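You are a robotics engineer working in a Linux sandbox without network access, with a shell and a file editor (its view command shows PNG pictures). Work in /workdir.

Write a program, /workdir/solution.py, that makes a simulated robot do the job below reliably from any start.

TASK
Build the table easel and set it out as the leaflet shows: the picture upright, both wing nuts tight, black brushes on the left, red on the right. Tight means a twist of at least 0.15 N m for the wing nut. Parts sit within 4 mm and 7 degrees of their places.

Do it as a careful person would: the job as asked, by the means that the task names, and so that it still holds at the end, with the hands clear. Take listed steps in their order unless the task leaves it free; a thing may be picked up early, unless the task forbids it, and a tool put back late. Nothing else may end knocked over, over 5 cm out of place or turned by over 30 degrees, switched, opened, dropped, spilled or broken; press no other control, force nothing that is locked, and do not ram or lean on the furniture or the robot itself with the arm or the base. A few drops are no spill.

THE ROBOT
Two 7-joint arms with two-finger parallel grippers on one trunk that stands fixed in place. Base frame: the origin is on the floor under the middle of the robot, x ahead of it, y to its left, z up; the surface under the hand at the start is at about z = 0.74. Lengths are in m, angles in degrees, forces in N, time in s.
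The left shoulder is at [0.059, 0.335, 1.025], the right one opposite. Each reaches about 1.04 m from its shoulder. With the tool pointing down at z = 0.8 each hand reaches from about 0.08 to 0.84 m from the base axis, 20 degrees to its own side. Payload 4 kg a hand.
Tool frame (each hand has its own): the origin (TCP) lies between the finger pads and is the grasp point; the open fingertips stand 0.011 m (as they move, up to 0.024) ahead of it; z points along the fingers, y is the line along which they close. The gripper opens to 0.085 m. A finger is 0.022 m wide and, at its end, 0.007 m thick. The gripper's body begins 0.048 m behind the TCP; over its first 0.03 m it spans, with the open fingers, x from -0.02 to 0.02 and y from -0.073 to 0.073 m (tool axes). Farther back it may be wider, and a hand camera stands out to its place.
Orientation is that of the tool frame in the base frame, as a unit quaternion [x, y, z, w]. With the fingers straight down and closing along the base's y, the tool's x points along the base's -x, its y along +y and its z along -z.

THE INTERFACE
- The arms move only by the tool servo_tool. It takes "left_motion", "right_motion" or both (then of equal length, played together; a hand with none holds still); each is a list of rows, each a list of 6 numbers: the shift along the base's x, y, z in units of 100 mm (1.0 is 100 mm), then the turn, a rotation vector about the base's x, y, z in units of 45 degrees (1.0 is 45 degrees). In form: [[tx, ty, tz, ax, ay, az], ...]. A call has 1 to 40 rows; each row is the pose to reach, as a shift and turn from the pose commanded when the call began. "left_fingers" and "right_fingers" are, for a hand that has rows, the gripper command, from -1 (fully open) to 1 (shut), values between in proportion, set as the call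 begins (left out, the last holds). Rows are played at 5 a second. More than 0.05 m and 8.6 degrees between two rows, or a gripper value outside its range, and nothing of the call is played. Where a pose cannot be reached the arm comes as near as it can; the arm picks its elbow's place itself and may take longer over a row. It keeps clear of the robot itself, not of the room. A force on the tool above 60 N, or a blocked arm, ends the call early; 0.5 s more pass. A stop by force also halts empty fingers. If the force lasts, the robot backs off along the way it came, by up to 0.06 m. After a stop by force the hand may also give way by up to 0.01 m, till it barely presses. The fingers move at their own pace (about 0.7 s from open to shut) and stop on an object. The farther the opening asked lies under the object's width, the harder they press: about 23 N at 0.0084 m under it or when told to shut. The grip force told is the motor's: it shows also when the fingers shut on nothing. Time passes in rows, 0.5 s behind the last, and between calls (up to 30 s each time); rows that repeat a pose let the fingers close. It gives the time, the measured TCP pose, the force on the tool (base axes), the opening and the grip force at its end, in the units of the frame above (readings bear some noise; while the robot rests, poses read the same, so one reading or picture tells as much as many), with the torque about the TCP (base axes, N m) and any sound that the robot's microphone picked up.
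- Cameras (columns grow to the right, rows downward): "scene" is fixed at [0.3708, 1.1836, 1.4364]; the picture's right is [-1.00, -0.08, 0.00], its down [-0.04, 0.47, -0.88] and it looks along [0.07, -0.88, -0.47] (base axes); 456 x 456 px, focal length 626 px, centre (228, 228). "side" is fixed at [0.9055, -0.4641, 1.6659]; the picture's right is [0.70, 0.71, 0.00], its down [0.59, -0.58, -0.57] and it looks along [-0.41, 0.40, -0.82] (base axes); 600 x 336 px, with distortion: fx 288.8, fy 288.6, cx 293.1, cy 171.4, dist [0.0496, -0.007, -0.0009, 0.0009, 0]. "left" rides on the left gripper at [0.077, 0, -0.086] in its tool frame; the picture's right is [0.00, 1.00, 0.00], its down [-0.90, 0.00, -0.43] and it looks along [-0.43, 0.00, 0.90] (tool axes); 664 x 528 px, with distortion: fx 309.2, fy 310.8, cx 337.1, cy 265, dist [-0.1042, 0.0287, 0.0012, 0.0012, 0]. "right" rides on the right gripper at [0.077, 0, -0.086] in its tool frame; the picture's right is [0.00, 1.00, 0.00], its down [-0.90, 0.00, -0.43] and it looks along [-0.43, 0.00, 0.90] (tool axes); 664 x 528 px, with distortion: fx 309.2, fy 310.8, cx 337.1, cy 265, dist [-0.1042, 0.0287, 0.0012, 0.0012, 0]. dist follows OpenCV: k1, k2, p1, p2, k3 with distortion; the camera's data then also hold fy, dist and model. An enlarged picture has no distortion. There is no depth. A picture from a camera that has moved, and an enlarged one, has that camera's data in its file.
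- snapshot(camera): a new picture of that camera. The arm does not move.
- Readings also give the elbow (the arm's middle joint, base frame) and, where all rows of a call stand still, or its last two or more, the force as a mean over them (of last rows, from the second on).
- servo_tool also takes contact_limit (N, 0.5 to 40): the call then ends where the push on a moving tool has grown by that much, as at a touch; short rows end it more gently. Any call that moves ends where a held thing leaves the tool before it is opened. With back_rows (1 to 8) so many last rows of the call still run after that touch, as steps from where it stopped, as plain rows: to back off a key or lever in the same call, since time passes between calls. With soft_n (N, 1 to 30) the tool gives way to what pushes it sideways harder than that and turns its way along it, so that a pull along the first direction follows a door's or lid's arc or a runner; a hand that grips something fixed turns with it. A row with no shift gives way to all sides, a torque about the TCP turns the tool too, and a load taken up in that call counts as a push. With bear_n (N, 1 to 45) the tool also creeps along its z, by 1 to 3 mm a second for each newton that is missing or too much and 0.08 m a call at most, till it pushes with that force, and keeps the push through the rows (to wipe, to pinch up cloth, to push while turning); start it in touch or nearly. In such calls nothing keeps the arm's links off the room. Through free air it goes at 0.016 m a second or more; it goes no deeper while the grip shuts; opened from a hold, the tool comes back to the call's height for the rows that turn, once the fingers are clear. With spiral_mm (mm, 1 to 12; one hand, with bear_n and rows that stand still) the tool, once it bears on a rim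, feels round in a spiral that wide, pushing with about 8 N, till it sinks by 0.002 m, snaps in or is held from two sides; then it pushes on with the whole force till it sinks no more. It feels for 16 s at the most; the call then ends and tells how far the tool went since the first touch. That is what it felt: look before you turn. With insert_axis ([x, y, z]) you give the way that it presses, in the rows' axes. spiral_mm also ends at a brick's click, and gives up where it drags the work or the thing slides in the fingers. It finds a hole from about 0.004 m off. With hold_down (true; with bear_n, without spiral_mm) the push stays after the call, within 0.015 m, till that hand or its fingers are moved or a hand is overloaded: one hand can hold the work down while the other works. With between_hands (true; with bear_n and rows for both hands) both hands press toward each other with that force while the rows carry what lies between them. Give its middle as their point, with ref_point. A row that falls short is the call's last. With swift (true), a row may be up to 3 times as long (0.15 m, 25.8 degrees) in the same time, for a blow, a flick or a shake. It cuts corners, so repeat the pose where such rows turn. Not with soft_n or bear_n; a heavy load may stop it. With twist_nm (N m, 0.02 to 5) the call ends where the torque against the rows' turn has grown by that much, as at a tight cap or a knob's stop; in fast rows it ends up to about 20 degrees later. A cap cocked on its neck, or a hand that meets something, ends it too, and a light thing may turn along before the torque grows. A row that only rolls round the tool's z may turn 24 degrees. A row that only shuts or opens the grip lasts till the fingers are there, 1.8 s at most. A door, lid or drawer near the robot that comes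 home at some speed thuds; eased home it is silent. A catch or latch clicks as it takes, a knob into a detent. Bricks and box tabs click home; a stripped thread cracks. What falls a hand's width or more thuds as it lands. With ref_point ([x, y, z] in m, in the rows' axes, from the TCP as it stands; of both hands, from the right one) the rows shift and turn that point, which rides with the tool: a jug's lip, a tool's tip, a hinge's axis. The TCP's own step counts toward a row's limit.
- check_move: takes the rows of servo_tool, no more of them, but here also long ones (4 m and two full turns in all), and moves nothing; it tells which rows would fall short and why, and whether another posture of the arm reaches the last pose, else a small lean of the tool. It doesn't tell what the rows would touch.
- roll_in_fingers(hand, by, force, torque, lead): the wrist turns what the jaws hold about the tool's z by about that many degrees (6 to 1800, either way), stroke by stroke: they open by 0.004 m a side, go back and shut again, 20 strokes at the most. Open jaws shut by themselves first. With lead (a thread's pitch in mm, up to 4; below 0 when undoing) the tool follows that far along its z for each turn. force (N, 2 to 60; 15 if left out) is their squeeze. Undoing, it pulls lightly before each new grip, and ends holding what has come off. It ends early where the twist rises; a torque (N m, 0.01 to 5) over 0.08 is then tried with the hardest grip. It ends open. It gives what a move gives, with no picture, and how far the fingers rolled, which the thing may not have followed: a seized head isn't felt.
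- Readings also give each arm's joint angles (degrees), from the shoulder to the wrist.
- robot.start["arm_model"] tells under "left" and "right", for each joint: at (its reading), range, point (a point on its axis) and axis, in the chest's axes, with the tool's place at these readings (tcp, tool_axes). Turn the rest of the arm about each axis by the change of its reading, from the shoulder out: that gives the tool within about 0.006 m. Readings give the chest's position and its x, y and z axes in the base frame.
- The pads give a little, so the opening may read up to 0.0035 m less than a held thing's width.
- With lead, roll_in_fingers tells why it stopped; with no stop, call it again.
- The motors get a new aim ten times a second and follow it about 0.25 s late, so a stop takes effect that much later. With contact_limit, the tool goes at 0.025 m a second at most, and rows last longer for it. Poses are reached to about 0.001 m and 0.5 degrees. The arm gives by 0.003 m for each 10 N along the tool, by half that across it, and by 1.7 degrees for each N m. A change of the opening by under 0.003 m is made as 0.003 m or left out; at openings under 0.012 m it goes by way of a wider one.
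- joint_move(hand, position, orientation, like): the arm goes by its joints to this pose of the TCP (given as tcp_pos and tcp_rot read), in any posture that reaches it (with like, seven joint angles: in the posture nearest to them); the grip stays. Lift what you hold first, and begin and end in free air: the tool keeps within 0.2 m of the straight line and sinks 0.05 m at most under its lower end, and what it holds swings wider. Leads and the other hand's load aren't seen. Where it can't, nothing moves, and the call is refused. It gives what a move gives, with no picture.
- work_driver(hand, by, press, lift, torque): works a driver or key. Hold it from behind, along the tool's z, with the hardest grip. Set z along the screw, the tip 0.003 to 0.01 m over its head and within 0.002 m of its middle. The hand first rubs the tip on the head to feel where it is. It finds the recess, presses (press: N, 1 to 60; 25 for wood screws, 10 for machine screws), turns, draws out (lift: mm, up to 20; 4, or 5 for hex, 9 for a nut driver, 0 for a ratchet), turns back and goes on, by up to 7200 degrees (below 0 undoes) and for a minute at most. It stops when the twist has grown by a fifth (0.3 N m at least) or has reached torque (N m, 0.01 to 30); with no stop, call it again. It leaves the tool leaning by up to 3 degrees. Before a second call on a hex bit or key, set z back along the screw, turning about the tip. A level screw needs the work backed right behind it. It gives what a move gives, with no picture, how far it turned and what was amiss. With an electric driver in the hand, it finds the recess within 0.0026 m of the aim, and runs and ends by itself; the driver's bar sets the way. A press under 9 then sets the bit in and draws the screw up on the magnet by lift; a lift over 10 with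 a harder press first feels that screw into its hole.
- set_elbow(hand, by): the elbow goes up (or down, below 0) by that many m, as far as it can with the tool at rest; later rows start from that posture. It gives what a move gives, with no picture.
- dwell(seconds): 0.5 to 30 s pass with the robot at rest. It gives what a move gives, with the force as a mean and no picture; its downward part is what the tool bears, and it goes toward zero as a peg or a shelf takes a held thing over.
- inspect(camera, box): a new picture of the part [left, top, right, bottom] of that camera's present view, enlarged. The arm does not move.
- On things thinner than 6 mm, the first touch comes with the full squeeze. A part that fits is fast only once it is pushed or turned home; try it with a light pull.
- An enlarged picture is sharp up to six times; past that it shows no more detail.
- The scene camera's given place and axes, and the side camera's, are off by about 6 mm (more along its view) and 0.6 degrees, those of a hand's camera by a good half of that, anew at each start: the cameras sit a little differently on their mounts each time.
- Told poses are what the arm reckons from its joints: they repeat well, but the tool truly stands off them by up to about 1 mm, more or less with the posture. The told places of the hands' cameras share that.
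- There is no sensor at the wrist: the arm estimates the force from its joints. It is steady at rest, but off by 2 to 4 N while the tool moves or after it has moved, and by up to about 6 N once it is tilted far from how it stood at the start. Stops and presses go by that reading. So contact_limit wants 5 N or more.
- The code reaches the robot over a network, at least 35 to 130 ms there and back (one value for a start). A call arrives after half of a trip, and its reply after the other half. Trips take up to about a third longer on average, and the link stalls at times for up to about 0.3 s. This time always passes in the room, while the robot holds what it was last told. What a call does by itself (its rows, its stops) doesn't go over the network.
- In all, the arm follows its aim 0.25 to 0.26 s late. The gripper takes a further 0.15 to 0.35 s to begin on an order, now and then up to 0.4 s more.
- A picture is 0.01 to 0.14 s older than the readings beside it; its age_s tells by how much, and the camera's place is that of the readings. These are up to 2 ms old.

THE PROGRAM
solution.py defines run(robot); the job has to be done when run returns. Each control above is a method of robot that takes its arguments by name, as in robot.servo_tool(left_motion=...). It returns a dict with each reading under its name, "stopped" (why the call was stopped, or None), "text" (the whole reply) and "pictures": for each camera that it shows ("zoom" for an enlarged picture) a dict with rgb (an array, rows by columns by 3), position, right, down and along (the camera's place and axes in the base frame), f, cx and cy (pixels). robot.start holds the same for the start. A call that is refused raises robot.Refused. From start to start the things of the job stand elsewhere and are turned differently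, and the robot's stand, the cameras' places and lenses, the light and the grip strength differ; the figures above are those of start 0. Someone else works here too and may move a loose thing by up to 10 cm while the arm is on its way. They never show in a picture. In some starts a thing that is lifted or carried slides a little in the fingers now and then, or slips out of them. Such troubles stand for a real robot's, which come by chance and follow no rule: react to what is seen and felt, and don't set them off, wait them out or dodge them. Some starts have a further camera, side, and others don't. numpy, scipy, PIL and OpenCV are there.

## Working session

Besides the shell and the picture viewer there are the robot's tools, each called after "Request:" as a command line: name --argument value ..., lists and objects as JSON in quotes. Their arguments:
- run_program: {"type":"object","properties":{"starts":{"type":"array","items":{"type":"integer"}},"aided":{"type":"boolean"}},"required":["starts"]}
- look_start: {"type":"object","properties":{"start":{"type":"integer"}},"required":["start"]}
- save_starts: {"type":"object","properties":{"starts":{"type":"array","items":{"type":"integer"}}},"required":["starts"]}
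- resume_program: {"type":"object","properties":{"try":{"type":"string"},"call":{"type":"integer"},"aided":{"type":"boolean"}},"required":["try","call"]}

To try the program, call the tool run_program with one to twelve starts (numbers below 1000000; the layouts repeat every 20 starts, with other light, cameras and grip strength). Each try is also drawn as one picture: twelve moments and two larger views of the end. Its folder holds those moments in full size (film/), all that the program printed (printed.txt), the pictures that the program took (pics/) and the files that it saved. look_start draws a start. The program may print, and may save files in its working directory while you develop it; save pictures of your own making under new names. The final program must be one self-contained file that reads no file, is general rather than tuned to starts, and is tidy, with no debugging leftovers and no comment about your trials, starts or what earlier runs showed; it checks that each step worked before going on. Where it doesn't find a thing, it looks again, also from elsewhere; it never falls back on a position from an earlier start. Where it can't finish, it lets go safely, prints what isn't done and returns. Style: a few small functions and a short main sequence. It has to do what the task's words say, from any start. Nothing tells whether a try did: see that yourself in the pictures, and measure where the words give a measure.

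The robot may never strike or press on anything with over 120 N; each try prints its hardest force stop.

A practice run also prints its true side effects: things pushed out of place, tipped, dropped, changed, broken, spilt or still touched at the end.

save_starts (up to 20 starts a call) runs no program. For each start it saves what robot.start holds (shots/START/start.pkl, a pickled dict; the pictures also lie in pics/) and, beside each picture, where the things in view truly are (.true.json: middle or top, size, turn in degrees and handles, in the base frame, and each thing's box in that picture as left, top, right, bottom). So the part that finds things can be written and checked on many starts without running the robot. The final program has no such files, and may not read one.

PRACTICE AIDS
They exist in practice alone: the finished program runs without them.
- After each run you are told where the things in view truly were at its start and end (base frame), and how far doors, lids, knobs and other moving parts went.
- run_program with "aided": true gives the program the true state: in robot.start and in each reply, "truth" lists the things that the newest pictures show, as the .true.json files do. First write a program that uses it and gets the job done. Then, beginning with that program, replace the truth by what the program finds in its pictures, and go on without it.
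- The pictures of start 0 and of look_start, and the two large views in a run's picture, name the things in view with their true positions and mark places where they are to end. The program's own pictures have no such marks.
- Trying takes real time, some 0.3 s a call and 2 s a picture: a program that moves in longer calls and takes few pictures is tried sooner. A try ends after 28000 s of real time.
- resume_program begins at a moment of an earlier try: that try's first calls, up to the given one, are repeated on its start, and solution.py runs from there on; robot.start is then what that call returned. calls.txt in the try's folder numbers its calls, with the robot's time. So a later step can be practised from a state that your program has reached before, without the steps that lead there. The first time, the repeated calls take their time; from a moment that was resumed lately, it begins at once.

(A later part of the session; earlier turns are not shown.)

```bash
cd /workdir; cat dev/a_geometry.py dev/b_view.py dev/c_kin.py
```

```text
import copy
import functools
import itertools
import types

import cv2
import numpy as np
from scipy.spatial.transform import Rotation

# ----------------------------------------------------------------------------------------------
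# Poses: 4 x 4 matrices. Lengths in m, angles in degrees.
# ----------------------------------------------------------------------------------------------
MM = 0.001
X, Y, Z = np.eye(3)
inv = np.linalg.inv
NO_BOXES = np.zeros((0, 4, 4))      # a box is the matrix that maps the cube from -1 to 1 onto it


def shift(x=0.0, y=0.0, z=0.0):
    pose = np.eye(4)
    pose[:3, 3] = x, y, z
    return pose


def turn(vector):
    pose = np.eye(4)
    pose[:3, :3] = cv2.Rodrigues(np.radians(np.asarray(vector, float)))[0]
    return pose


def rx(angle):
    return turn(X * angle)


def ry(angle):
    return turn(Y * angle)


def rz(angle):
    return turn(Z * angle)


def nudge(six):
    """A small pose from three shifts in mm and three turns in degrees."""
    pose = turn(six[3:])
    pose[:3, 3] = np.asarray(six[:3]) * MM
    return pose


def place_of(pose):
    return pose[:3, 3].copy()


def turn_of(pose):
    return Rotation.from_matrix(pose[:3, :3]).as_rotvec(degrees=True)


def yaw_of(pose):
    return np.degrees(np.arctan2(pose[1, 0] - pose[0, 1], pose[0, 0] + pose[1, 1]))


def apart(a, b):
    """Distance and angle between two poses."""
    return np.linalg.norm(a[:3, 3] - b[:3, 3]), np.linalg.norm(turn_of(inv(a) @ b))


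def moved(pose, by):
    """The pose shifted along the base frame's axes."""
    return shift(*by) @ pose


def line(a, b, step, angle=8.0):
    """Poses on the straight way from a to b, b included, no farther apart than a step and an angle."""
    distance, twist = apart(a, b)
    count = int(max(1, np.ceil(distance / step - 1e-6), np.ceil(twist / angle - 1e-6)))
    way, axis = place_of(b) - place_of(a), turn_of(inv(a) @ b)
    return [moved(a, way * part) @ turn(axis * part) for part in np.arange(1, count + 1) / count]


def path_through(poses, step, angle=8.0):
    return [poses[0]] + [pose for a, b in zip(poses, poses[1:]) for pose in line(a, b, step, angle)]


def length_of(poses):
    return sum(np.linalg.norm(place_of(a) - place_of(b)) for a, b in zip(poses, poses[1:]))


def pointing(yaw, tilt):
    """The tool pointing down, its camera toward the robot, then leant to the camera's side and turned."""
    return rz(yaw) @ ry(180 - tilt)


def carry(pose, points):
    return np.asarray(points) @ pose[:3, :3].T + pose[:3, 3]


def around(pose, radius):
    return carry(pose, radius * np.r_[np.eye(3), -np.eye(3)])


def unit(vectors):
    vectors = np.asarray(vectors, float)
    return vectors / np.maximum(np.linalg.norm(vectors, axis=-1, keepdims=True), 1e-12)


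def wrap(angle):
    return (angle + 180.0) % 360.0 - 180.0


class Shape:
    """A part as the cameras and the planner know it, given in mm: sharp edges, rods and solid boxes."""

    def __init__(self, pitch=4.0):
        self.pitch = pitch
        self.edges = np.zeros((0, 4, 3))    # point, tangent, and the normals of the two faces that meet there
        self.soft = np.zeros(0, bool)       # rounded edges, which show only as an outline
        self.rods = []
        self.boxes = NO_BOXES

    def edge(self, a, b, face, other=None, frame=np.eye(4), count=None):
        a, b = np.array(a, float), np.array(b, float)
        count = count or int(np.clip(np.linalg.norm(b - a) / self.pitch, 3, 24))
        points = (a + np.outer((np.arange(count) + 1) / (count + 1), b - a)) * MM
        return self._add(points, unit(b - a), face, face if other is None else other, frame)

    def outline(self, corners, face=Z, frame=np.eye(4), count=None):
        for a, b in zip(corners, list(corners[1:]) + [corners[0]]):
            self.edge(a, b, face, frame=frame, count=count)
        return self

    def square(self, x, y, z, side, frame=np.eye(4)):
        h = side / 2
        corners = [(x - h, y - h, z), (x + h, y - h, z), (x + h, y + h, z), (x - h, y + h, z)]
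        return self.outline(corners, frame=frame, count=7)

    def ring(self, x, y, z, radius, face=Z, frame=np.eye(4), count=20, wall=False, soft=False):
        angle = (np.arange(count) + 0.5) * 2 * np.pi / count
        out = np.c_[np.cos(angle), np.sin(angle), 0 * angle]
        return self._add((out * radius + (x, y, z)) * MM, np.cross(Z, out), face, out if wall or soft else face, frame, soft)

    def rod(self, a, b, radius, end_radius=None, count=10):
        steps = (np.arange(count) + 0.5) / count
        a, b = np.array(a, float), np.array(b, float)
        radii = radius + steps * ((end_radius or radius) - radius)
        self.rods.append(((a + np.outer(steps, b - a)) * MM, unit(b - a), radii * MM))
        return self

    def solid(self, low, high, frame=np.eye(4)):
        low, high = np.array(low, float) * MM, np.array(high, float) * MM
        self.boxes = np.concatenate([self.boxes, [frame @ shift(*(low + high) / 2) @ np.diag([*(high - low) / 2, 1])]])
        return self

    def block(self, low, high, frame=np.eye(4), foot=False):
        """A solid box with its edges; those of its underside only with foot."""
        ends = np.array([low, high], float)
        for along in range(3):
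            i, j = (along + 1) % 3, (along + 2) % 3
            for side_i, side_j in ((0, 0), (0, 1), (1, 0), (1, 1)):
                a = ends[0].copy()
                a[i], a[j] = ends[side_i, i], ends[side_j, j]
                b = a.copy()
                b[along] = ends[1, along]
                if foot or b[2] > ends[0, 2]:
                    faces = np.eye(3)[i] * (2 * side_i - 1), np.eye(3)[j] * (2 * side_j - 1)
                    self.edge(a, b, *faces, frame=frame)
        return self.solid(low, high, frame)

    def include(self, other, frame):
        """Takes in another shape that stands at that pose."""
        self._add(*other.edges.transpose(1, 0, 2), frame, other.soft)
        self.rods += [(carry(frame, middles), frame[:3, :3] @ axis, radii) for middles, axis, radii in other.rods]
        self.boxes = np.concatenate([self.boxes, frame @ other.boxes])
        return self

    def within(self, radius):
        """Leaves out the edges and rods that are farther than that from the origin."""
        near = np.linalg.norm(self.edges[:, 0], axis=1) < radius
        self.edges, self.soft = self.edges[near], self.soft[near]
        self.rods = [rod for rod in self.rods if np.linalg.norm(rod[0], axis=1).min() < radius]
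        return self

    def _add(self, points, tangent, face, other, frame, soft=False):
        rows = np.stack([np.broadcast_to(v, points.shape) for v in (points, tangent, face, other)], 1)
        rows = rows @ frame[:3, :3].T
        rows[:, 0] += frame[:3, 3]
        self.edges = np.concatenate([self.edges, rows])
        self.soft = np.concatenate([self.soft, np.broadcast_to(soft, len(rows))])
        return self

    def contour(self, eye):
        """Points and tangents of the edges and rod outlines, and which of them face an eye at that place."""
        points, tangents = [self.edges[:, 0]], [self.edges[:, 1]]
        sight = unit(eye - points[0])
        faces = np.einsum('ij,ikj->ik', sight, self.edges[:, 2:]) > 0.08
        facing = [faces.any(axis=1) & ~(self.soft & faces.all(axis=1))]
        for middles, axis, radii in self.rods:
            sight = eye - middles
            sight -= np.outer(sight @ axis, axis)
            sine = np.minimum(radii / np.maximum(np.linalg.norm(sight, axis=1), 1e-9), 1)[:, None]
            for side in (-1, 1):
                out = unit(sight) * sine + side * np.cross(axis, unit(sight)) * np.sqrt(1 - sine ** 2)
                points.append(middles + out * radii[:, None])
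                tangents.append(np.broadcast_to(axis, middles.shape))
                facing.append(sine[:, 0] < 0.5)
        return np.concatenate(points), np.concatenate(tangents), np.concatenate(facing)


def corners_of(boxes):
    cube = np.array([(x, y, z, 1) for x in (-1, 1) for y in (-1, 1) for z in (-1, 1)])
    return np.einsum('mij,nj->mni', boxes[:, :3], cube).reshape(-1, 3)


def hidden(eye, points, boxes):
    """Which of the points lie behind one of the boxes, seen from the eye."""
    local = inv(boxes)
    start = (local[:, :3, :3] @ eye + local[:, :3, 3])[:, :, None]
    way = local[:, :3, :3] @ (points - eye).T
    way[np.abs(way) < 1e-9] = 1e-9
    half = 1 - 0.3 * MM / np.linalg.norm(boxes[:, :3, :3], axis=1)[:, :, None]
    middle, width = -start / way, half / np.abs(way)
    enter, leave = (middle - width).max(axis=1), (middle + width).min(axis=1)
    return ((enter < leave) & (enter > 0) & (enter < 0.995)).any(axis=0)


def clearance(some, others, enough=0.03):
    """The least gap between two sets of boxes, below 0 where they overlap, and no more than enough."""
    reach = [np.abs(boxes[:, :3, :3]).sum(axis=2) for boxes in (some, others)]
    between = others[None, :, :3, 3] - some[:, None, :3, 3]
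    i, j = np.nonzero((np.abs(between) < reach[0][:, None] + reach[1][None] + enough).all(axis=2))
    a, b = some[i, :3, :3].transpose(0, 2, 1), others[j, :3, :3].transpose(0, 2, 1)
    axes = unit(np.concatenate([a, b, np.cross(a[:, :, None], b[:, None]).reshape(-1, 9, 3) + 1e-11], axis=1))
    widths = np.abs(axes @ np.concatenate([a, b], axis=1).transpose(0, 2, 1)).sum(axis=2)
    return (np.abs(np.einsum('nkj,nj->nk', axes, between[i, j])) - widths).max(axis=1).min(initial=enough)


def distance_to(boxes, points):
    """How far each point lies from the nearest of the boxes."""
    nearest = np.full(len(points), np.inf)
    for box in boxes:
        half = np.linalg.norm(box[:3, :3], axis=0)
        outside = np.maximum(np.abs((points - box[:3, 3]) @ (box[:3, :3] / half)) - half, 0)
        nearest = np.minimum(nearest, np.linalg.norm(outside, axis=1))
    return nearest
# ----------------------------------------------------------------------------------------------
# Pictures, and fitting shapes to the edges in them
# ----------------------------------------------------------------------------------------------
class View:
    """A picture with its lens. mount holds the correction of its camera's told pose."""

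    def __init__(self, picture, mount, screens=NO_BOXES):
        self.rgb = np.asarray(picture['rgb'])
        self.size = self.rgb.shape[1::-1]
        self.focal = np.array([picture['f'], picture.get('fy', picture['f'])])
        self.centre = np.array([picture['cx'], picture['cy']]) - 0.5
        self.dist = np.array(picture.get('dist', np.zeros(5)), float)
        self.told = shift(*picture['position'])
        axes = np.array([picture[key] for key in ('right', 'down', 'along')], float).T
        self.told[:3, :3] = Rotation.from_matrix(axes).as_matrix()
        self.mount = mount
        self.screens = screens
        self.tone = cv2.GaussianBlur(np.log(self.rgb.astype(np.float32) + 25), (0, 0), 0.8)

    @property
    def pose(self):
        return self.told @ nudge(self.mount)

    def grey(self):
        """The colour that most of the picture's plain, light surfaces have."""
        colours = self.rgb[::4, ::4].reshape(-1, 3) + 4.0
        plain = (colours.max(axis=1) < 1.3 * colours.min(axis=1)) & (colours.min(axis=1) > 60)
        return np.median(colours[plain] if plain.any() else colours, axis=0)

    def project(self, points):
        """Pixels of points of the base frame; far outside the picture for those behind the camera."""
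        local = carry(inv(self.pose), points)
        depth = np.maximum(local[..., 2], 1e-3)
        x, y = np.clip(local[..., 0] / depth, -2, 2), np.clip(local[..., 1] / depth, -2, 2)
        k1, k2, p1, p2, k3 = self.dist
        r2 = x * x + y * y
        gain = 1 + r2 * (k1 + r2 * (k2 + r2 * k3))
        bent = (x * gain + 2 * p1 * x * y + p2 * (r2 + 2 * x * x), y * gain + p1 * (r2 + 2 * y * y) + 2 * p2 * x * y)
        return np.stack(bent, -1) * self.focal + self.centre

    def rays(self, pixels):
        lens = np.array([[self.focal[0], 0, self.centre[0]], [0, self.focal[1], self.centre[1]], [0, 0, 1]])
        flat = cv2.undistortPoints(np.array(pixels, float).reshape(-1, 1, 2), lens, self.dist)[:, 0]
        return unit(np.c_[flat, np.ones(len(flat))] @ self.pose[:3, :3].T)

    def inside(self, pixels, border=3):
        return np.all((pixels >= border) & (pixels < np.array(self.size) - 1 - border), axis=-1)

    def sample(self, image, pixels):
        """The image's values at an array of pixels of two or three dimensions."""
        grid = np.asarray(pixels, np.float32)
        grid = grid[None] if grid.ndim == 2 else grid
        values = cv2.remap(image, grid[..., 0], grid[..., 1], cv2.INTER_LINEAR, borderMode=cv2.BORDER_REPLICATE)
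        return values[0] if np.ndim(pixels) == 2 else values

    def contour(self, shape, pose, screens=NO_BOXES):
        """The shape's edge points that this view shows: points and tangents in the shape's frame."""
        eye = place_of(self.pose)
        points, tangents, facing = shape.contour(carry(inv(pose), eye))
        world = carry(pose, points)
        index = np.flatnonzero(facing & self.inside(self.project(world)))
        index = index[~hidden(eye, world[index], np.concatenate([pose @ shape.boxes, self.screens, screens]))]
        return points[index], tangents[index]

    def trace(self, pose, points, tangents):
        """Pixels of edge points, the edges' normals in the picture, and the pixels that a mm makes there."""
        pixels = self.project(carry(pose, points))
        along = unit(self.project(carry(pose, points + 0.2 * MM * tangents)) - pixels)
        scale = self.focal[0] * MM / np.linalg.norm(carry(pose, points) - place_of(self.pose), axis=-1)
        return pixels, along[..., ::-1] * (1, -1), scale

    def find_edges(self, pixels, normals, reach):
        """Looks along each normal for the edge that is strongest and near: its offset in pixels and its strength."""
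        span = int(np.ceil(np.max(reach, initial=2))) + 2
        steps = np.arange(-span, span + 0.1, 0.5)
        line = pixels[:, None] + steps[None, :, None] * normals[:, None]
        along = (normals[:, ::-1] * (1, -1))[:, None]
        profile = sum(self.sample(self.tone, line + k * along) for k in (-1.5, 0, 1.5)) / 3
        slope = np.linalg.norm(profile[:, 4:] - profile[:, :-4], axis=2)
        steps = steps[3:-3]
        left, middle, right = slope[:, :-2], slope[:, 1:-1], slope[:, 2:]
        peak = (middle >= left) & (middle > right) & (np.abs(steps) <= reach[:, None])
        merit = peak * np.minimum(middle, 0.35) * np.exp(-0.5 * (steps / (0.7 * reach[:, None])) ** 2)
        best = np.arange(len(pixels)), merit.argmax(axis=1)
        bend = np.minimum(left[best] - 2 * middle[best] + right[best], -1e-6)
        offset = steps[best[1]] + np.clip(0.25 * (left[best] - right[best]) / bend, -0.5, 0.5)
        return offset, middle[best] * peak[best]

    def contrast(self, shape, pose, changes, blur, screens=NO_BOXES):
        """How well the picture's edges, give or take blur mm, suit the shape at each pose @ change."""
        points, tangents = self.contour(shape, pose, screens)
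        if len(points) < 8:
            return np.zeros(len(changes))
        pick = np.unique(np.linspace(0, len(points) - 1, 160).astype(int))
        ends = np.stack([points[pick], points[pick] + MM * tangents[pick]])
        gap = max(1.0, blur * np.median(self.trace(pose, points, tangents)[2]))
        scores = []
        for some in np.array_split(pose @ changes, len(changes) // 2000 + 1):
            pixels, ahead = self.project(np.einsum('mij,enj->emni', some[:, :3, :3], ends) + some[:, None, :3, 3])
            across = unit(ahead - pixels)[..., ::-1] * (gap, -gap)
            step = np.linalg.norm(self.sample(self.tone, pixels + across) - self.sample(self.tone, pixels - across), axis=2)
            scores.append((np.minimum(step, 0.45) * self.inside(pixels)).mean(axis=1))
        return np.concatenate(scores) / 0.45


def grid(*ranges):
    """Small poses: every mix of the six ranges (half width, step), as for nudge; None leaves one out."""
    axes = [np.arange(-r[0], r[0] + 1e-6, r[1]) if r else [0.0] for r in ranges + (None,) * (6 - len(ranges))]
    mixes = np.stack(np.meshgrid(*axes), -1).reshape(-1, 6)
    poses = np.tile(np.eye(4), (len(mixes), 1, 1))
    poses[:, :3, :3] = Rotation.from_rotvec(mixes[:, 3:], degrees=True).as_matrix()
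    poses[:, :3, 3] = mixes[:, :3] * MM
    return poses


def candidates(views, shape, pose, changes, blur, screens=NO_BOXES, count=3):
    """The few distinct poses among pose @ changes that suit the views best, each with a score from 0 to 1."""
    scores = np.mean([view.contrast(shape, pose, changes, blur, screens) for view in views], axis=0)
    corners = np.einsum('mij,nj->mni', changes[:, :3], np.c_[corners_of(shape.boxes[:2]), np.ones(8 * len(shape.boxes[:2]))])
    found = []
    while len(found) < count and scores.max() >= 0:
        best = scores.argmax()
        found.append((pose @ changes[best], scores[best]))
        scores[np.linalg.norm(corners - corners[best], axis=2).max(axis=1) < 2.5 * blur * MM] = -1
    return found


def search(views, shape, pose, changes, blur, screens=NO_BOXES):
    return candidates(views, shape, pose, changes, blur, screens, 1)[0]


def edge_errors(view, shape, pose, reach, screens):
    """How far the picture's edges lie off the shape's, in mm, and how that changes with its pose, the camera's and its size."""
    points, tangents = view.contour(shape, pose, screens)
    if len(points) < 2:
        return np.zeros(0), np.zeros((0, 13)), np.zeros(0), np.zeros(0, bool)
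    pixels, normals, scale = view.trace(pose, points, tangents)
    offset, strength = view.find_edges(pixels, normals, np.maximum(reach * scale, 2))
    steps = [nudge(step) for step in 0.01 * np.eye(6)]
    poses = [pose @ step for step in steps] + [view.pose @ inv(step) @ inv(view.pose) @ pose for step in steps]
    middle, growth = points.mean(axis=0), 1 + 0.01 * MM / np.linalg.norm(points.std(axis=0))
    poses.append(pose @ shift(*middle) @ np.diag([growth, growth, growth, 1]) @ shift(*-middle))
    slopes = np.stack([((view.project(carry(other, points)) - pixels) * normals).sum(axis=1) for other in poses], 1)
    return offset / scale, 100 * slopes / scale[:, None], np.hypot(0.12, 0.3 / scale), strength > 0.05


def refine(views, shape, pose, spread, reaches=(3, 2, 1, 0.7), screens=NO_BOXES, fingers=None):
    """Fits the pose to the views' edges; spread is how far off it may be, in mm and degrees, as for nudge.

    Given the shape of the fingers in the views, it fits the mount that they share too. Gives the pose and
    the share of the shape's edges that the views bear out."""
    spread = np.maximum(np.r_[spread, np.repeat((3, 0.5), 3) * bool(fingers), 0.2], 1e-3)
    total, support = np.zeros(13), 0.0
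    for reach in reaches:
        found = [edge_errors(view, shape, pose @ nudge(total[:6]), reach, screens) for view in views]
        for view in views if fingers else ():
            found.append(edge_errors(view, fingers, view.told @ inv(CAMERA), reach, NO_BOXES))
            found[-1][1][:, [0, 1, 2, 3, 4, 5, 12]] = 0
        errors, slopes, noise, seen = map(np.concatenate, zip(*found))
        if len(errors) < 6:
            return pose, 0.0
        trust = seen / noise ** 2 * min(1, 60 * len(views) / len(errors))
        step = np.zeros(13)
        for width in [0.7] * 3 + [0.3] * 5:
            weights = trust / (1 + ((errors - slopes @ step) / np.maximum(width * reach, 1.5 * noise)) ** 2) ** 2
            step = np.linalg.solve(slopes.T @ (slopes * weights[:, None]) + np.diag(spread ** -2),
                                   slopes.T @ (weights * errors) - total / spread ** 2)
        total[:12] += step[:12]
        if fingers:
            views[0].mount += step[6:12]
        support = np.mean(seen & (np.abs(errors - slopes @ step) < 0.25 + 1.5 * noise))
    return pose @ nudge(total[:6]), support


def relocate(views, shape, pose, spread, changes, screens=NO_BOXES):
    """Like refine, but it also tries whether the shape has made one of the changes."""
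    near = refine(views, shape, pose, spread, screens=screens)
    if near[1] > 0.88:
        return near
    far = max((refine(views, shape, other, spread, (2, 1, 0.7), screens)
               for other, _ in candidates(views, shape, pose, changes, 1.2, screens)), key=lambda fit: fit[1])
    return far if far[1] > near[1] + 0.08 else near


def stereo(first, second):
    """The points that two views from a small step apart show sharply: rows of place, and colour over the table's grey."""
    way = carry(inv(first.pose), place_of(second.pose))
    down = unit(np.cross(Z, way))
    pixels = np.stack(np.meshgrid(np.arange(-380, 380), np.arange(-380, 380), [300]), -1)[:, :, 0]
    rays = pixels / 300 @ np.array([unit(way), down, np.cross(unit(way), down)]) @ first.pose[:3, :3].T
    spots = [view.project(place_of(view.pose) + rays) for view in (first, second)]
    tones = [view.sample(view.tone, spot) for view, spot in zip((first, second), spots)]
    matcher = cv2.StereoSGBM_create(0, 80, 5, 600, 2400, 1, 31, 15, 80, 1, cv2.STEREO_SGBM_MODE_HH)
    shifts = matcher.compute(*[np.clip((tone - 3.2) * 104, 0, 255).astype(np.uint8) for tone in tones]) / 16
    grain = cv2.blur(np.abs(tones[0] - np.roll(tones[0], 2, axis=1)).max(axis=2), (5, 5))
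    sure = (shifts > 8) & (cv2.morphologyEx(shifts, cv2.MORPH_GRADIENT, np.ones((5, 5))) < 1.2) & first.inside(spots[0], 6)
    sure &= grain > 0.06
    points = place_of(first.pose) + rays[sure] * 300 * np.linalg.norm(way) / shifts[sure][:, None]
    colours = (first.sample(first.rgb, spots[0])[sure] + 4.0) / first.grey
    return np.c_[points, colours][second.inside(second.project(points), 6) & (distance_to(first.screens, points) > 0.04)]
# ----------------------------------------------------------------------------------------------
# The arm's joints
# ----------------------------------------------------------------------------------------------
WRIST = 0.3095      # how far the wrist lies behind the TCP
JOINT_STIFFNESS = np.array([900, 600, 600, 600, 500, 500, 500])     # N m a radian
BEARABLE = 12.0     # the most strain that a way is planned with
EASY_RANGE = np.array([(-125, -60, -135, 2, -175, -10, -175), (125, 126, 135, 145, 175, 117, 175)])


class Chain:
    """Kinematics of one arm, worked for many postures at once."""

    def __init__(self, start, side):
        model = start['arm_model'][side]
        chest = shift(*start['chest position'])
        chest[:3, :3] = np.array(start['chest axes']).T
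        self.at = np.array(model['at'])
        self.low, self.high = np.array(model['range']).T
        self.low, self.high = np.maximum(self.low, EASY_RANGE[0]), np.minimum(self.high, EASY_RANGE[1])
        self.points = carry(chest, model['point'])
        self.axes = unit(np.array(model['axis']) @ chest[:3, :3].T)
        self.tool = chest @ shift(*model['tcp'])
        self.tool[:3, :3] = Rotation.from_matrix(chest[:3, :3] @ np.array(model['tool_axes']).T).as_matrix()
        self.column = self.points[1] - np.outer((0, 0.08, 0.16), Z)
        self.avoid = self.column * (1, -1, 1)       # points along the other arm
        self.tops = np.zeros((0, 3))                # the tops of tall things
        spread = np.random.default_rng(0).uniform(-1, 1, (48, 7))
        self.seeds = (0, 30, 0, 80, 0, 60, 0) + spread * (70, 20, 90, 25, 130, 25, 170)

    def forward(self, postures):
        """The tool's poses, and the joints' places and axes."""
        angles = np.radians(np.atleast_2d(postures) - self.at)
        poses = np.tile(np.eye(4), (len(angles), 1, 1))
        places, axes = [], []
        for point, axis, angle in zip(self.points, self.axes, angles.T):
            places.append(poses[:, :3, :3] @ point + poses[:, :3, 3])
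            axes.append(poses[:, :3, :3] @ axis)
            skew = np.cross(np.eye(3), axis)
            turned = np.eye(3) + np.sin(angle)[:, None, None] * skew + (1 - np.cos(angle))[:, None, None] * (skew @ skew)
            poses[:, :3, :3] = poses[:, :3, :3] @ turned
            poses[:, :3, 3] = places[-1] - poses[:, :3, :3] @ point
        return poses @ self.tool, np.stack(places, 1), np.stack(axes, 1)

    def solve(self, goal, postures, rounds=14):
        """Each posture moved as little as need be to bring the tool to the goal, and whether that worked."""
        postures = np.array(postures, float)
        for _ in range(rounds):
            poses, places, axes = self.forward(postures)
            twist = Rotation.from_matrix(goal[:3, :3] @ poses[:, :3, :3].transpose(0, 2, 1)).as_rotvec()
            error = np.c_[goal[:3, 3] - poses[:, :3, 3], 0.3 * twist]
            if np.abs(error).max() < 0.1 * MM:
                break
            jacobian = np.concatenate([np.cross(axes, poses[:, None, :3, 3] - places), 0.3 * axes], 2)
            square = jacobian.transpose(0, 2, 1) @ jacobian + 1e-4 * np.eye(6)
            step = np.degrees(jacobian @ np.linalg.solve(square, error[..., None]))[..., 0]
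            postures += step / np.maximum(1, np.abs(step).max(axis=1, keepdims=True) / 35)
        return postures, np.linalg.norm(error, axis=1) < 1 * MM

    def give(self, posture, force):
        """How far a force on the tool pushes it aside, as the joints yield."""
        pose, places, axes = (values[0] for values in self.forward(posture))
        levers = np.cross(axes, place_of(pose) - places)
        return (levers @ force / JOINT_STIFFNESS) @ levers

    def limbs(self, postures):
        """Points along the arm from the shoulder to the gripper; the sixth is the elbow."""
        places = self.forward(postures)[1][:, [1, 3, 5, 6]]
        steps = [np.linspace(places[:, k], places[:, k + 1], count, endpoint=False) for k, count in enumerate((5, 4, 2))]
        return np.concatenate(steps + [places[None, :, 3]]).transpose(1, 0, 2)

    def strain(self, postures):
        """A cost for postures: joints near their ends, an elbow low or swung inward, the other arm or things near."""
        room = np.minimum(postures - self.low, self.high - postures)
        limbs = self.limbs(postures)
        inward = (self.points[0, 1] - limbs[:, 5, 1]) * np.sign(self.points[0, 1])
        gap, over = (np.linalg.norm(some[:, :, None] - others, axis=3).min(axis=(1, 2), initial=1)
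                     for some, others in ((limbs, self.avoid), (limbs[:, 5:10], self.tops)))
        excess = np.c_[2 - room / 12, (6 - room) / 1.2, (1.3 - limbs[:, 5, 2]) / 0.14, (inward - 0.1) / 0.12,
                       (0.19 - gap) / 0.04, (0.135 - gap) / 0.003, (0.12 - over) / 0.014]
        return (np.maximum(0, excess) ** 2).sum(axis=1)

    def track(self, postures, poses, limit=BEARABLE):
        """Where postures end up as the tool is servoed through the poses, and the most strain on the way."""
        postures = np.array(postures, float, ndmin=2)
        worst = np.zeros(len(postures))
        for pose in poses:
            going = np.isfinite(worst)
            if going.any():
                postures[going], reached = self.solve(pose, postures[going])
                strain = np.maximum(worst[going], self.strain(postures[going]))
                worst[going] = np.where(reached & (strain < limit), strain, np.inf)
        return postures, worst

    def may_reach(self, poses):
        """A quick test: is the wrist neither too near to the shoulder nor too far from it?"""
        distances = np.linalg.norm(np.array([carry(pose, -WRIST * Z) for pose in poses]) - self.points[1], axis=1)
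        return 0.25 < distances.min() and distances.max() < 0.735

    def postures_for(self, poses, near):
        """Unlike postures at the first pose from which the tool can go through the others, each with its cost."""
        first = wrap(self.solve(poses[0], np.vstack([near, self.seeds]), rounds=22)[0])
        costs = self.track(first, path_through(poses, 0.1, 20))[1] + np.abs(first - near) @ (3, 3, 2, 2, 1, 1, 1) / 500
        found = []
        while np.isfinite(costs.min()) and len(found) < 3:
            found.append((costs.min(), first[costs.argmin()]))
            costs[np.abs(first - found[-1][1]).max(axis=1) < 50] = np.inf
        return found

    def effort(self, poses, near):
        """The cost of going through the poses in the best posture."""
        found = self.may_reach(poses) and self.postures_for(poses, near)
        return found[0][0] if found else np.inf
```

```bash
cd /workdir; cat dev/d_parts.py dev/e_hand.py
```

```text
# ----------------------------------------------------------------------------------------------
# The kit, in mm. Each part's frame has x away from the robot, y to the left and z up as it is laid out.
# ----------------------------------------------------------------------------------------------
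TABLE = 0.74
SIDES = {'right': -1, 'left': 1}
SOCKETS = shift(0.0572, 0, 0.055) @ ry(11)      # the top of the leaning block, in the base's frame
FOOT = SOCKETS @ shift(z=-0.030)                # midway between the feet of the uprights
CAMERA = shift(0.077, 0, -0.086) @ turn([-19.93, -19.93, 88.4])
FULL_OPENING = 0.0853
TIPS = [0, 1, 5, 6]                             # which of the gripper's boxes are the fingers' ends


def at(x=0.0, y=0.0, z=0.0):
    """A shift given in mm."""
    return shift(x * MM, y * MM, z * MM)


def base_shape():
    shape = Shape(8).block((-100, -150, 0), (100, 150, 18.4)).block((-21, -85, -40), (21, 85, 0), SOCKETS)
    for side in (-1, 1):
        shape.square(0, 60 * side, 0, 18.6, SOCKETS)
        shape.block((0, 128.2 * side - 14, 18), (90, 128.2 * side + 14, 53.6))
        shape.ring(18, 128.2 * side, 53.6, 5.4, count=12).ring(72, 128.2 * side, 53.6, 5.4, count=12)
        shape.ring(-62.2, 112.2 * side, 27.8, 22.7).ring(-62.2, 112.2 * side, 27.8, 26)
        for yaw in range(0, 360, 45):
            shape.solid((23.5, -9, 18), (24.5, 9, 27.5), at(-62.2, 112.2 * side) @ rz(yaw))
        for low, high in (((24, 20), (28, 56)), ((-28, 20), (-24, 56)), ((-28, 56), (28, 60))):
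            shape.block((*low, 18.4), (*high, 24), at(-64.2) @ rz(90 - 90 * side), foot=True)
    return shape


def tray_shape(front, holder_x, holder_size):
    shape = Shape(10).solid((front, -115, 0), (front + 300, 115, 6))
    for inset in (0, 5):
        x0, x1, y = front + inset, front + 300 - inset, 115 - inset
        shape.outline([(x0, -y, 9.6), (x1, -y, 9.6), (x1, y, 9.6), (x0, y, 9.6)])
    for x in (front, front + 295):
        shape.solid((x, -115, 0), (x + 5, 115, 10))
    for y in (-115, 110):
        shape.solid((front, y, 0), (front + 300, y + 5, 10))
    width, length, height = holder_size
    return shape.block((holder_x - width / 2, -length / 2, 6), (holder_x + width / 2, length / 2, height))


def wood_tray_shape():
    shape = tray_shape(-165, 108, (32.8, 168, 32.5))
    for x in (40, 62):
        shape.solid((x, -62, 6), (x + 8, -38, 25.5)).solid((x, 38, 6), (x + 8, 62, 25.5))
    for y in (-35, 35):
        shape.solid((-81, y - 5, 6), (-45, y + 5, 14)).solid((-136, y - 5, 6), (-120, y + 5, 13))
    return shape


def small_tray_shape():
    shape = tray_shape(-156, 117, (30, 200, 37.5))
    for y in (25, 75):
        shape.solid((-60, y - 7, 6), (-36, y + 7, 23)).solid((-65, -y - 4, 6), (-57, -y + 4, 14))
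    return shape


def upright_shape():
    shape = Shape(8).block((-9, -9, 0), (9, 9, 201), foot=True).solid((-7, -7, 201), (7, 7, 205))
    shape.ring(0, 0, 0, 3.1, frame=at(-9, 0, 50) @ ry(-90), count=12)
    return shape.ring(0, 0, 225, 2.9, count=12, soft=True).rod((0, 0, 207), (0, 0, 224), 2.9, count=6).solid((-2, -2, 205), (2, 2, 226))


def peg_shape():
    shape = Shape().rod((-13, 0, 0), (-1, 0, 0), 7).rod((5, 0, 0), (22, 0, 0), 3).solid((-16, -5, -5), (0, 5, 5))
    shape.ring(0, 0, -0.2, 7, frame=ry(90), soft=True).ring(0, 0, 15.45, 6.6, frame=ry(-90), soft=True)
    return shape.ring(0, 0, 25.2, 2.5, frame=ry(90), count=16, soft=True).solid((0, -2, -2), (25, 2, 2))


def slider_shape(length, thickness, lip):
    """The ledge or the clamp bar: a slat with two square holes and a lip along its front."""
    shape = Shape(6).block((-24, -length / 2, 0), (24, length / 2, thickness), foot=True)
    shape.block((-24, -length / 2, lip[0]), (-20, length / 2, lip[1]))
    return shape.square(7, 60, thickness, 19.2).square(7, -60, thickness, 19.2)


def rail_shape():
    return Shape(6).block((-12, -80, 0), (12, 80, 10), foot=True).ring(0, 60, 10, 3.66).ring(0, -60, 10, 3.66)


def nut_shape():
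    shape = Shape(2).rod((0, 0, 1), (0, 0, 8), 7, count=5).solid((-4.5, -4.5, 0), (4.5, 4.5, 9))
    shape.ring(0, 0, 0, 6.9, face=-Z, wall=True).ring(0, 0, 9, 6.9, wall=True).ring(0, 0, 9, 2.7, count=8)
    wing = np.array([(7, 2), (13, 5), (16, 15.3), (15.3, 17.2), (13, 18.1), (10, 18), (8.2, 16.5), (5.8, 9)])
    for side in (rz(0), rz(180)):
        shape.solid((-2, 8.5, 6), (2, 13.5, 17), side)
        for a, b in zip(wing, wing[1:]):
            count = int(np.ceil(np.linalg.norm(b - a) / 1.5))
            shape.edge((2, *a), (2, *b), X, frame=side, count=count).edge((-2, *a), (-2, *b), -X, frame=side, count=count)
    return shape


def pot_shape():
    shape = Shape().ring(0, 0, 42, 22, count=36).ring(0, 0, 42, 20, count=36).rod((0, 0, 4), (0, 0, 38), 22)
    for yaw in (0, 45, 90, 135):
        shape.solid((-20, -8.4, 0), (20, 8.4, 41), rz(yaw))
    return shape


def brush_shape():
    shape = Shape().rod((0, 0, 4), (0, 0, 35), 4.0, 4.46, count=8).rod((0, 0, 35), (0, 0, 60), 4.46, 4.8, count=6)
    shape.rod((0, 0, 60), (0, 0, 85), 4.8, 5.3, count=6).rod((0, 0, 85), (0, 0, 110), 5.3, 4.9, count=6)
    return shape.solid((-3, -3, 0), (3, 3, 168))


SHAPES = {
    'base': base_shape(), 'wood tray': wood_tray_shape(), 'small tray': small_tray_shape(),
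    'upright': upright_shape(), 'peg': peg_shape(), 'ledge': slider_shape(190, 16, (16, 23)),
    'picture': Shape(6).block((-6, -74, 0), (6, 74, 105), foot=True), 'clamp bar': slider_shape(170, 14.2, (-7, 0)),
    'head rail': rail_shape(), 'washer': Shape().ring(0, 0, 2, 9, count=32).ring(0, 0, 2, 3.4).solid((-6, -6, 0), (6, 6, 2)),
    'nut': nut_shape(), 'palette': Shape(5).block((-23, -55, 0), (23, 55, 16), foot=True), 'pot': pot_shape(),
    'brush': brush_shape(),
}

# Where the parts are packed, in their tray's frame.
PACKED = {
    'wood tray': [('upright', at(108, -60, 6)), ('upright', at(108, 60, 6)), ('ledge', at(0, 0, 6)),
                  ('picture', at(55, 0, 6)), ('clamp bar', at(-65, 0, 14.4)), ('head rail', at(-128, 0, 13))],
    'small tray': [('peg', at(-62, 75, 21)), ('peg', at(-62, 25, 21)), ('washer', at(-61, -25, 15)),
                   ('washer', at(-61, -75, 15)), ('palette', at(0, 0, 6))]
                  + [('brush', at(117, y, 6)) for y in (75, 25, -25, -75)],
}

# The ways in which a loose part may lie, the handiest first: its middle over the origin and its length along y.
RESTS = {
    'upright': [at(0, 113, 9) @ rx(90) @ rz(roll) for roll in (-90, 0, 180, 90)],
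    'peg': [at(0, -4.5, 7) @ rz(90), at(z=16) @ ry(-90)],
    'ledge': [at(), at(-11, 0, 24) @ ry(90), at(11, 0, 24) @ ry(-90), at(z=19.5) @ ry(171)],
    'picture': [at(), at(-52.5, 0, 6) @ ry(90), at(52.5, 0, 6) @ ry(-90)],
    'clamp bar': [at(z=3.7) @ ry(9), at(-4, 0, 24) @ ry(90), at(4, 0, 24) @ ry(-90), at(z=14.2) @ ry(180)],
    'head rail': [at(), at(-5, 0, 12) @ ry(90)],
    'washer': [at()],
    'nut': [at()] + [at(-9, 0, 7) @ ry(90) @ rz(roll) for roll in (-19, 19)],
    'palette': [at(), at(-8, 0, 23) @ ry(90), at(z=16) @ ry(180)],
    'pot': [at(), at(-21, 0, 22) @ ry(90), at(z=42) @ ry(180)],
    'brush': [at(0, 84, 5) @ rx(90)],
}
LEANS = {'upright': 30, 'peg': 30, 'ledge': 10, 'clamp bar': 10, 'head rail': 20, 'nut': 22, 'palette': 10, 'pot': 15, 'brush': 20}
FOOTPRINTS = {'upright': (18, 226), 'peg': (14, 40), 'ledge': (48, 190), 'picture': (105, 148), 'clamp bar': (48, 170),
              'head rail': (24, 160), 'washer': (18, 18), 'nut': (26, 26), 'palette': (46, 110), 'pot': (44, 44),
              'brush': (10, 168)}

# The logarithms of red over green and of green over blue.
CHROMAS = {'nut': (0.16, 0.5), 'pot': (-0.42, -0.22), 'clamp bar': (0.34, 0.22), 'peg': (0.34, 0.22),
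           'upright': (0.28, 0.42), 'ledge': (0.28, 0.42), 'head rail': (0.28, 0.42)}


def finger_tip(opening):
    """How far the fingertips stand ahead of the TCP, in mm."""
    return np.sqrt(57 ** 2 - (opening / MM / 2 - 5) ** 2) - 32.7


@functools.lru_cache(maxsize=None)
def gripper_boxes(opening):
    """The gripper, its camera and the wrist in the tool's frame."""
    half, tip, shape = opening / MM / 2, finger_tip(opening), Shape()
    lean = np.degrees(np.arcsin((half - 5) / 57))
    for side in (rz(0), rz(180)):
        shape.solid((-11, half, tip - 38), (11, half + 7.3, tip), side)
        shape.solid((-8, half + 7, tip - 38), (8, half + 13.5, tip - 5), side)
        shape.solid((-14, half + 3, tip - 58), (14, half + 31, tip - 39), side)
        shape.solid((-19.5, -6, -6), (19.5, 6, 62), side @ at(0, 12.7, -77) @ rx(-lean))
        shape.solid((-14, -7, -48), (14, 8, 0), side @ at(0, half + 26, tip - 49) @ rx(36 - 0.85 * lean))
    shape.solid((-20, -37, -92), (20, 37, -48)).solid((-55, -20, -128), (-20, 20, -78)).solid((63, -22, -122), (100, 22, -80))
    shape.solid((-38, -38, -150), (38, 38, -90)).solid((-45, -45, -345), (45, 45, -150))
    return shape.solid((45, -47, -185), (75, 47, -150)).boxes


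def pad_shape(opening):
    half, tip = opening / MM / 2, finger_tip(opening)
    shape = Shape(4)
    for side in (rz(0), rz(180)):
        shape.block((-11.3, half, tip - 37), (11.3, half + 7.1, tip - 0.2), side, foot=True)
    return shape


# ----------------------------------------------------------------------------------------------
# The hands and what stands around them
# ----------------------------------------------------------------------------------------------
ROOM = 0.018        # the least gap to things on a way through the air


class Trouble(Exception):
    """A step did not work."""


class Lost(Trouble):
    """A part is not where it was thought to be."""

    def __init__(self, part):
        super().__init__(f'the {part.kind} is not where it was')
        self.part = part


class Part:
    def __init__(self, kind, pose):
        self.kind, self.pose, self.shape = kind, pose, SHAPES[kind]
        self.seat = None        # once it is built in, its place in the base's frame
        self.colour = None
        self.failed = []        # grips that did not work on it

    @property
    def middle(self):
        corners = corners_of(self.shape.boxes)
        return carry(self.pose, (corners.min(axis=0) + corners.max(axis=0)) / 2)

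    @property
    def boxes(self):
        return self.pose @ self.shape.boxes


class Bench:
    """All that is known of the table."""

    def __init__(self, robot):
        self.parts = []
        self.strays = np.zeros((0, 6))      # points in the scans, with their colours, that no part accounts for
        self.clutter = NO_BOXES
        self.table = Shape().solid((0, -1000, 640), (1300, 1000, 740)).boxes
        self.hands = {side: Hand(robot, side, self) for side in SIDES}

    def all(self, kind):
        return [part for part in self.parts if part.kind == kind]

    @property
    def base(self):
        return self.all('base')[0]

    @property
    def built(self):
        """The base, the uprights on it, and then the other parts that are in their seats."""
        seated = [part for part in self.parts if part.seat is not None]
        return [self.base] + sorted(seated, key=lambda part: part.kind != 'upright')

    def screens(self, *but):
        """The boxes of the parts, which may hide things from a camera."""
        return np.concatenate([NO_BOXES] + [part.boxes for part in self.parts if part not in but])

    def things(self, *but):
        return np.concatenate([self.screens(*but), self.table, self.clutter])

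    def obstacles(self, hand):
        return np.concatenate([self.things(hand.load), hand.other.boxes()])

    def floor(self, points, *but):
        """The height of whatever would bear a thing laid down at each of the points."""
        heights = np.full(len(points), TABLE)
        for box in self.screens(*but):
            top = box[2, 3] + np.abs(box[2, :3]).max()
            if top < TABLE + 0.065:
                heights[(distance_to([box], np.c_[points[:, :2], np.full(len(points), box[2, 3])]) < MM) & (heights < top)] = top
        return heights

    def distances(self, points):
        """How far each point lies from the nearest part, the trays' bare floors aside."""
        return distance_to([box for part in self.parts for box in part.boxes[part.kind in PACKED:]], points[:, :3])

    def note(self, points):
        """Keeps the points that no part accounts for, and makes columns to keep clear of where they crowd."""
        distances = self.distances(points)
        self.strays, points = points[distances > 0.005], points[distances > 0.025]
        if self.parts:
            points = points[distance_to([self.base.boxes[0] @ np.diag([1, 1, 30, 1])], points[:, :3]) > 0.01]
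        voxels, counts = np.unique(np.floor((points[:, :3] - TABLE * Z) / 0.015), axis=0, return_counts=True)
        heights = {(x, y): z for x, y, z in voxels[counts > 30] if z > 0}
        self.clutter = np.array([at(15 * x + 7.5, 15 * y + 7.5, TABLE / MM) @ np.diag([0.0075, 0.0075, 0.015 * (z + 1), 1])
                                 for (x, y), z in heights.items()]).reshape(-1, 4, 4)

    def tops(self, *but):
        """Points on the things that are tall enough to be in a forearm's way."""
        corners = corners_of(self.things(*but))
        return np.unique(np.round(corners[corners[:, 2] > TABLE + 0.15] / 0.03), axis=0) * 0.03


class Hand:
    """One arm with its gripper and camera. pose is where the tool is meant to be, felt where it reads."""

    def __init__(self, robot, side, bench):
        self.robot, self.side, self.bench = robot, side, bench
        self.chain = Chain(robot.start, side)
        self.mount, self.bias = np.zeros(6), np.eye(4)
        self.lens = View(robot.start['pictures'][side], self.mount)
        self.load = None                        # the part in the fingers
        self.hold = self.taken = None           # its pose in the tool's frame: now, and as it was taken
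        self.width = 0.0                        # the opening as it was taken
        self.read(robot.start)
        self.pose = self.felt

    @property
    def other(self):
        return self.bench.hands['left' if self.side == 'right' else 'right']

    @property
    def felt(self):
        return self.told @ self.bias

    def boxes(self):
        """The gripper in the base frame."""
        return self.felt @ gripper_boxes(round(self.opening, 3))

    def read(self, reply):
        self.told = shift(*reply[self.side + '_tcp_pos'])
        self.told[:3, :3] = Rotation.from_quat(reply[self.side + '_tcp_rot']).as_matrix()
        self.joints = np.array(reply[self.side + '_joint angles'], float)
        self.force = np.array(reply[self.side + '_ft_force'], float)
        self.torque = np.array(reply[self.side + '_ft_torque'], float)
        self.opening = reply[self.side + '_opening']
        if self.load:
            self.load.pose = self.felt @ self.hold
            if self.opening < self.width - 3.5 * MM or 'left the tool' in (reply['stopped'] or ''):
                part, self.load, self.pose = self.load, None, self.felt
                raise Lost(part)

    def pick_up(self, part, hold):
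        self.load, self.hold, self.taken, self.width = part, hold, hold, self.opening

    @property
    def grip(self):
        """The grip that the hand has on its load."""
        return types.SimpleNamespace(pose=inv(self.hold), width=self.width, open=self.width + 9 * MM)

    def let_go(self):
        self.load = None
        self.fingers(self.width + 9 * MM)

    def back_off(self, distance):
        """Draws the fingers back along themselves."""
        start = self.felt if apart(self.pose, self.felt)[0] > 3 * MM else self.pose
        self.follow(line(start, start @ shift(z=-0.015), 0.005) + line(start @ shift(z=-0.015), start @ shift(z=-distance), 0.015))
        self.pose = self.felt

    def follow(self, poses, **options):
        """Plays one row for each pose. Gives the reason if it was stopped."""
        for first in range(0, len(poses), 40):
            some = poses[first:first + 40]
            rows = [[*(place_of(pose) - place_of(self.pose)) * 10, *turn_of(pose @ inv(self.pose)) / 45] for pose in some]
            reply = self.robot.servo_tool(**{self.side + '_motion': np.round(rows, 6).tolist()}, **options)
            self.read(reply)
            astray = reply['stopped'] or 'bear_n' in options or 'soft_n' in options
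            self.pose = self.felt if astray else some[-1]
            if reply['stopped']:
                return reply['stopped']
        return None

    def go(self, *poses, step=0.025, **options):
        return self.follow(path_through([self.pose, *poses], step)[1:] + [poses[-1]], **options)

    def fingers(self, opening):
        command = float(np.clip(1 - 2 * opening / FULL_OPENING, -1, 1))
        self.follow([self.pose], **{self.side + '_fingers': command})

    def look(self, points=None):
        """A new picture from this hand's camera, enlarged about the points if they fill little of it."""
        box = None
        if points is not None:
            self.lens.told = self.felt @ CAMERA
            pixels = self.lens.project(points)
            middle, half = (pixels.max(axis=0) + pixels.min(axis=0)) / 2, np.ptp(pixels, axis=0) / 2 + 12
            half = np.array(self.lens.size) / 2 * max(0.2, *(2 * half / self.lens.size))
            if half[0] < 0.4 * self.lens.size[0]:
                middle = np.clip(middle, half, self.lens.size - half)
                box = [int(value) for value in (*middle - half, *middle + half)]
        if box:
            picture = self.robot.inspect(camera=self.side, box=box)['pictures']['zoom']
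        else:
            picture = self.robot.snapshot(camera=self.side)['pictures'][self.side]
        view = View(picture, self.mount)
        self.bias = inv(self.told) @ view.told @ inv(CAMERA)
        self.settle()
        view.screens = np.concatenate([self.boxes()[:11], self.other.boxes()])
        if self.load:
            self.load.pose = self.felt @ self.hold
        return view

    def settle(self):
        """With the tool in free air, brings the pose that it is meant to have nearer to the one that it has."""
        distance, angle = apart(self.pose, self.felt)
        self.pose = self.felt if distance > 2 * MM or angle > 0.8 else line(self.pose, self.felt, distance / 3.5 + 1e-9)[0]

    def travel(self, goal, then=()):
        """Takes the tool to the goal by a clear way, in a posture that lets it go on through the poses in then."""
        for ahead in (None, 0.42, 0.55):
            if ahead:
                self.rise_to(ahead, 0.25 * SIDES[self.side], 1.12)
            route = self.best_route(goal, then)
            if route:
                return self.drive(*route)
        raise Trouble('there is no clear way for the arm')

    def drive(self, leave, posture, arrive):
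        """Servoes through some poses, swings to the posture if there is one, and servoes through the others."""
        if posture is None:
            stop = self.follow(leave + arrive + arrive[-1:])
        else:
            stop = self.follow(leave) or self.swing(posture) or self.go(arrive[0]) or self.follow(arrive[1:] + arrive[-1:])
        if stop or apart(self.felt, arrive[-1])[0] > 6 * MM:
            self.pose = self.felt
            trace('short', arrive[-1], self.felt, self.joints, posture)
            raise Trouble(stop or 'the arm fell short')
        self.settle()

    def best_route(self, goal, then=()):
        """The first route that is about as good as can be, else the best of them, else None."""
        self.mind_surroundings()
        wanted = self.chain.postures_for([goal, *then], self.joints)
        if not wanted:
            raise Trouble('the arm cannot reach there')
        best = np.inf, None
        for cost, route in itertools.islice(self.routes(goal, then, wanted), 60):
            best = min(best, (cost, route), key=lambda option: option[0])
            if best[0] < wanted[0][0] + 0.6:
                break
        return best[1]

    def routes(self, goal, then, wanted):
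        """Clear routes to the goal with their costs, the shortest first."""
        chain, gap = self.chain, self.gap_finder()
        limit = max(BEARABLE, chain.strain(self.joints[None])[0] + 1)
        onward = path_through([goal, *then], 0.1, 20)
        outs = [(out, *chain.track(self.joints, line(self.pose, out, 0.03), limit)) for out in self.ways_out(self.pose, gap)]
        pairs = itertools.product([out[:2] for out in outs if np.isfinite(out[2][0])], self.ways_out(goal, gap))
        for (out, start), back in sorted(pairs, key=lambda pair: length_of([self.pose, pair[0][0], pair[1], goal])):
            leave = [] if out is self.pose else line(self.pose, out, 0.02) + [out]
            arrive = [back] if back is goal else [back] + line(back, goal, 0.02)
            if all(gap(pose) > ROOM for pose in line(out, back, 0.015, 4)):
                end, strain = chain.track(start, line(out, back, 0.04) + arrive, limit)
                cost = 0.02 * strain[0] + chain.track(end, onward)[1][0]
                yield cost, (leave + line(out, back, 0.04), None, arrive)
            for cost, posture in wanted:
                end, strain = chain.track(posture, line(goal, back, 0.03))
                postures = np.linspace(start[0], end[0], int(np.abs(end - start).max() / 2) + 2)
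                if max(strain[0], *chain.strain(postures)) < limit and all(gap(pose) > ROOM for pose in chain.forward(postures)[0]):
                    yield cost + 0.02 * strain[0] + 0.3, (leave, end[0], arrive)

    def mind_surroundings(self):
        self.chain.avoid = np.concatenate([self.other.chain.column, self.other.chain.limbs(self.other.joints)[0]])
        self.chain.tops = self.bench.tops(self.load)

    def gap_finder(self):
        """A function that tells how near to things the gripper and its load come with the tool at a pose."""
        body, obstacles = gripper_boxes(round(self.opening, 3)), self.bench.obstacles(self)
        if self.load:
            body = np.concatenate([body, self.hold @ self.load.shape.boxes])
        return lambda pose: clearance(pose @ body, obstacles, ROOM + MM)

    @staticmethod
    def ways_out(pose, gap):
        """Poses in free air that the tool gets to in a straight line without coming nearer to anything."""
        least, found = min(gap(pose) - 1.5 * MM, ROOM), [pose] * bool(gap(pose) > ROOM)
        for way in unit([Z, Z - X, Z - 0.2 * X, Z - pose[:3, 2], -pose[:3, 2]]):
            for step in range(1, 27):
                out = moved(pose, 0.01 * step * way)
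                if gap(out) < least:
                    break
                if step in (4, 8, 15, 26) and gap(out) > ROOM and all(apart(out, other)[0] > 0.035 for other in found):
                    found.append(out)
        return found

    def swing(self, posture):
        """Moves the joints straight to the posture, a piece at a time."""
        for step in np.linspace(self.joints, posture, int(np.abs(posture - self.joints).max() / 50) + 2)[1:]:
            pose = self.chain.forward(step)[0][0]
            try:
                reply = self.robot.joint_move(hand=self.side, position=place_of(pose).tolist(), like=step.tolist(),
                                              orientation=Rotation.from_matrix(pose[:3, :3]).as_quat().tolist())
            except self.robot.Refused as refusal:
                trace('refused', refusal, self.joints, step)
                return str(refusal)
            self.read(reply)
            self.pose = self.felt
            if reply['stopped']:
                return reply['stopped']
        return None

    def travel_to_easiest(self, goals, flaw=lambda goal: 0):
        """Goes to one of the goals; the earlier ones in the list are the better."""
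        self.mind_surroundings()
        gap = self.gap_finder()
        goals = [goal for goal in goals if gap(goal) > ROOM]
        costs = [self.chain.effort([goal], self.joints) + 0.03 * rank + 3 * flaw(goal) for rank, goal in enumerate(goals)]
        for rank in np.argsort(costs)[:min(5, np.isfinite(costs).sum())]:
            route = self.best_route(goals[rank])
            if route:
                return self.drive(*route)
        raise Trouble('there is no room for the hand')

    @property
    def yaw(self):
        return yaw_of(self.pose @ ry(180))

    def go_and_look(self, target, distance, yaws=None, leans=(10, 25, -10, 40), points=None, unlike=None):
        """A view of the target from about that distance, the wrist leant toward the shoulder, unlike another view."""
        yaws = self.yaw + np.array([0, 35, -35, 80, -80, 180]) if yaws is None else yaws
        axis = unit(np.cross(Z, self.chain.points[1] - target))
        eye = place_of(CAMERA) + distance * unit((-0.26, 0, 0.97))
        goals = [shift(*target) @ turn(axis * lean) @ pointing(yaw, 0) @ shift(*-eye) for lean in leans for yaw in yaws]
        things = self.bench.screens()
        eyes = [place_of(goal @ CAMERA) for goal in goals]
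        self.travel_to_easiest([goal for goal, eye in zip(goals, eyes)
                                if not (unlike and np.linalg.norm(eye - place_of(unlike.pose)) < 0.35 * distance)],
                               lambda goal: hidden(place_of(goal @ CAMERA), around(shift(*target + 0.015 * Z), 0.012), things).mean())
        return self.look(points)

    def scan(self):
        """Three views, each a small step from the first."""
        camera, views = self.pose @ CAMERA, [self.look()]
        for step in (shift(x=0.04), shift(y=0.04)):
            self.travel(camera @ step @ inv(CAMERA))
            views.append(self.look())
        return views

    def rise_to(self, x, y, z):
        """Goes to that place, pointing down."""
        self.travel_to_easiest([shift(x, y, z) @ pointing(self.yaw + more, 0) for more in (0, 25, -25, 60, -60)])

    def park(self):
        """Takes the hand out of the other's way."""
        place = np.array([0.38, 0.45 * SIDES[self.side], 1.1])
        if np.linalg.norm(place_of(self.pose) - place) > 0.03:
            self.rise_to(*place)
```

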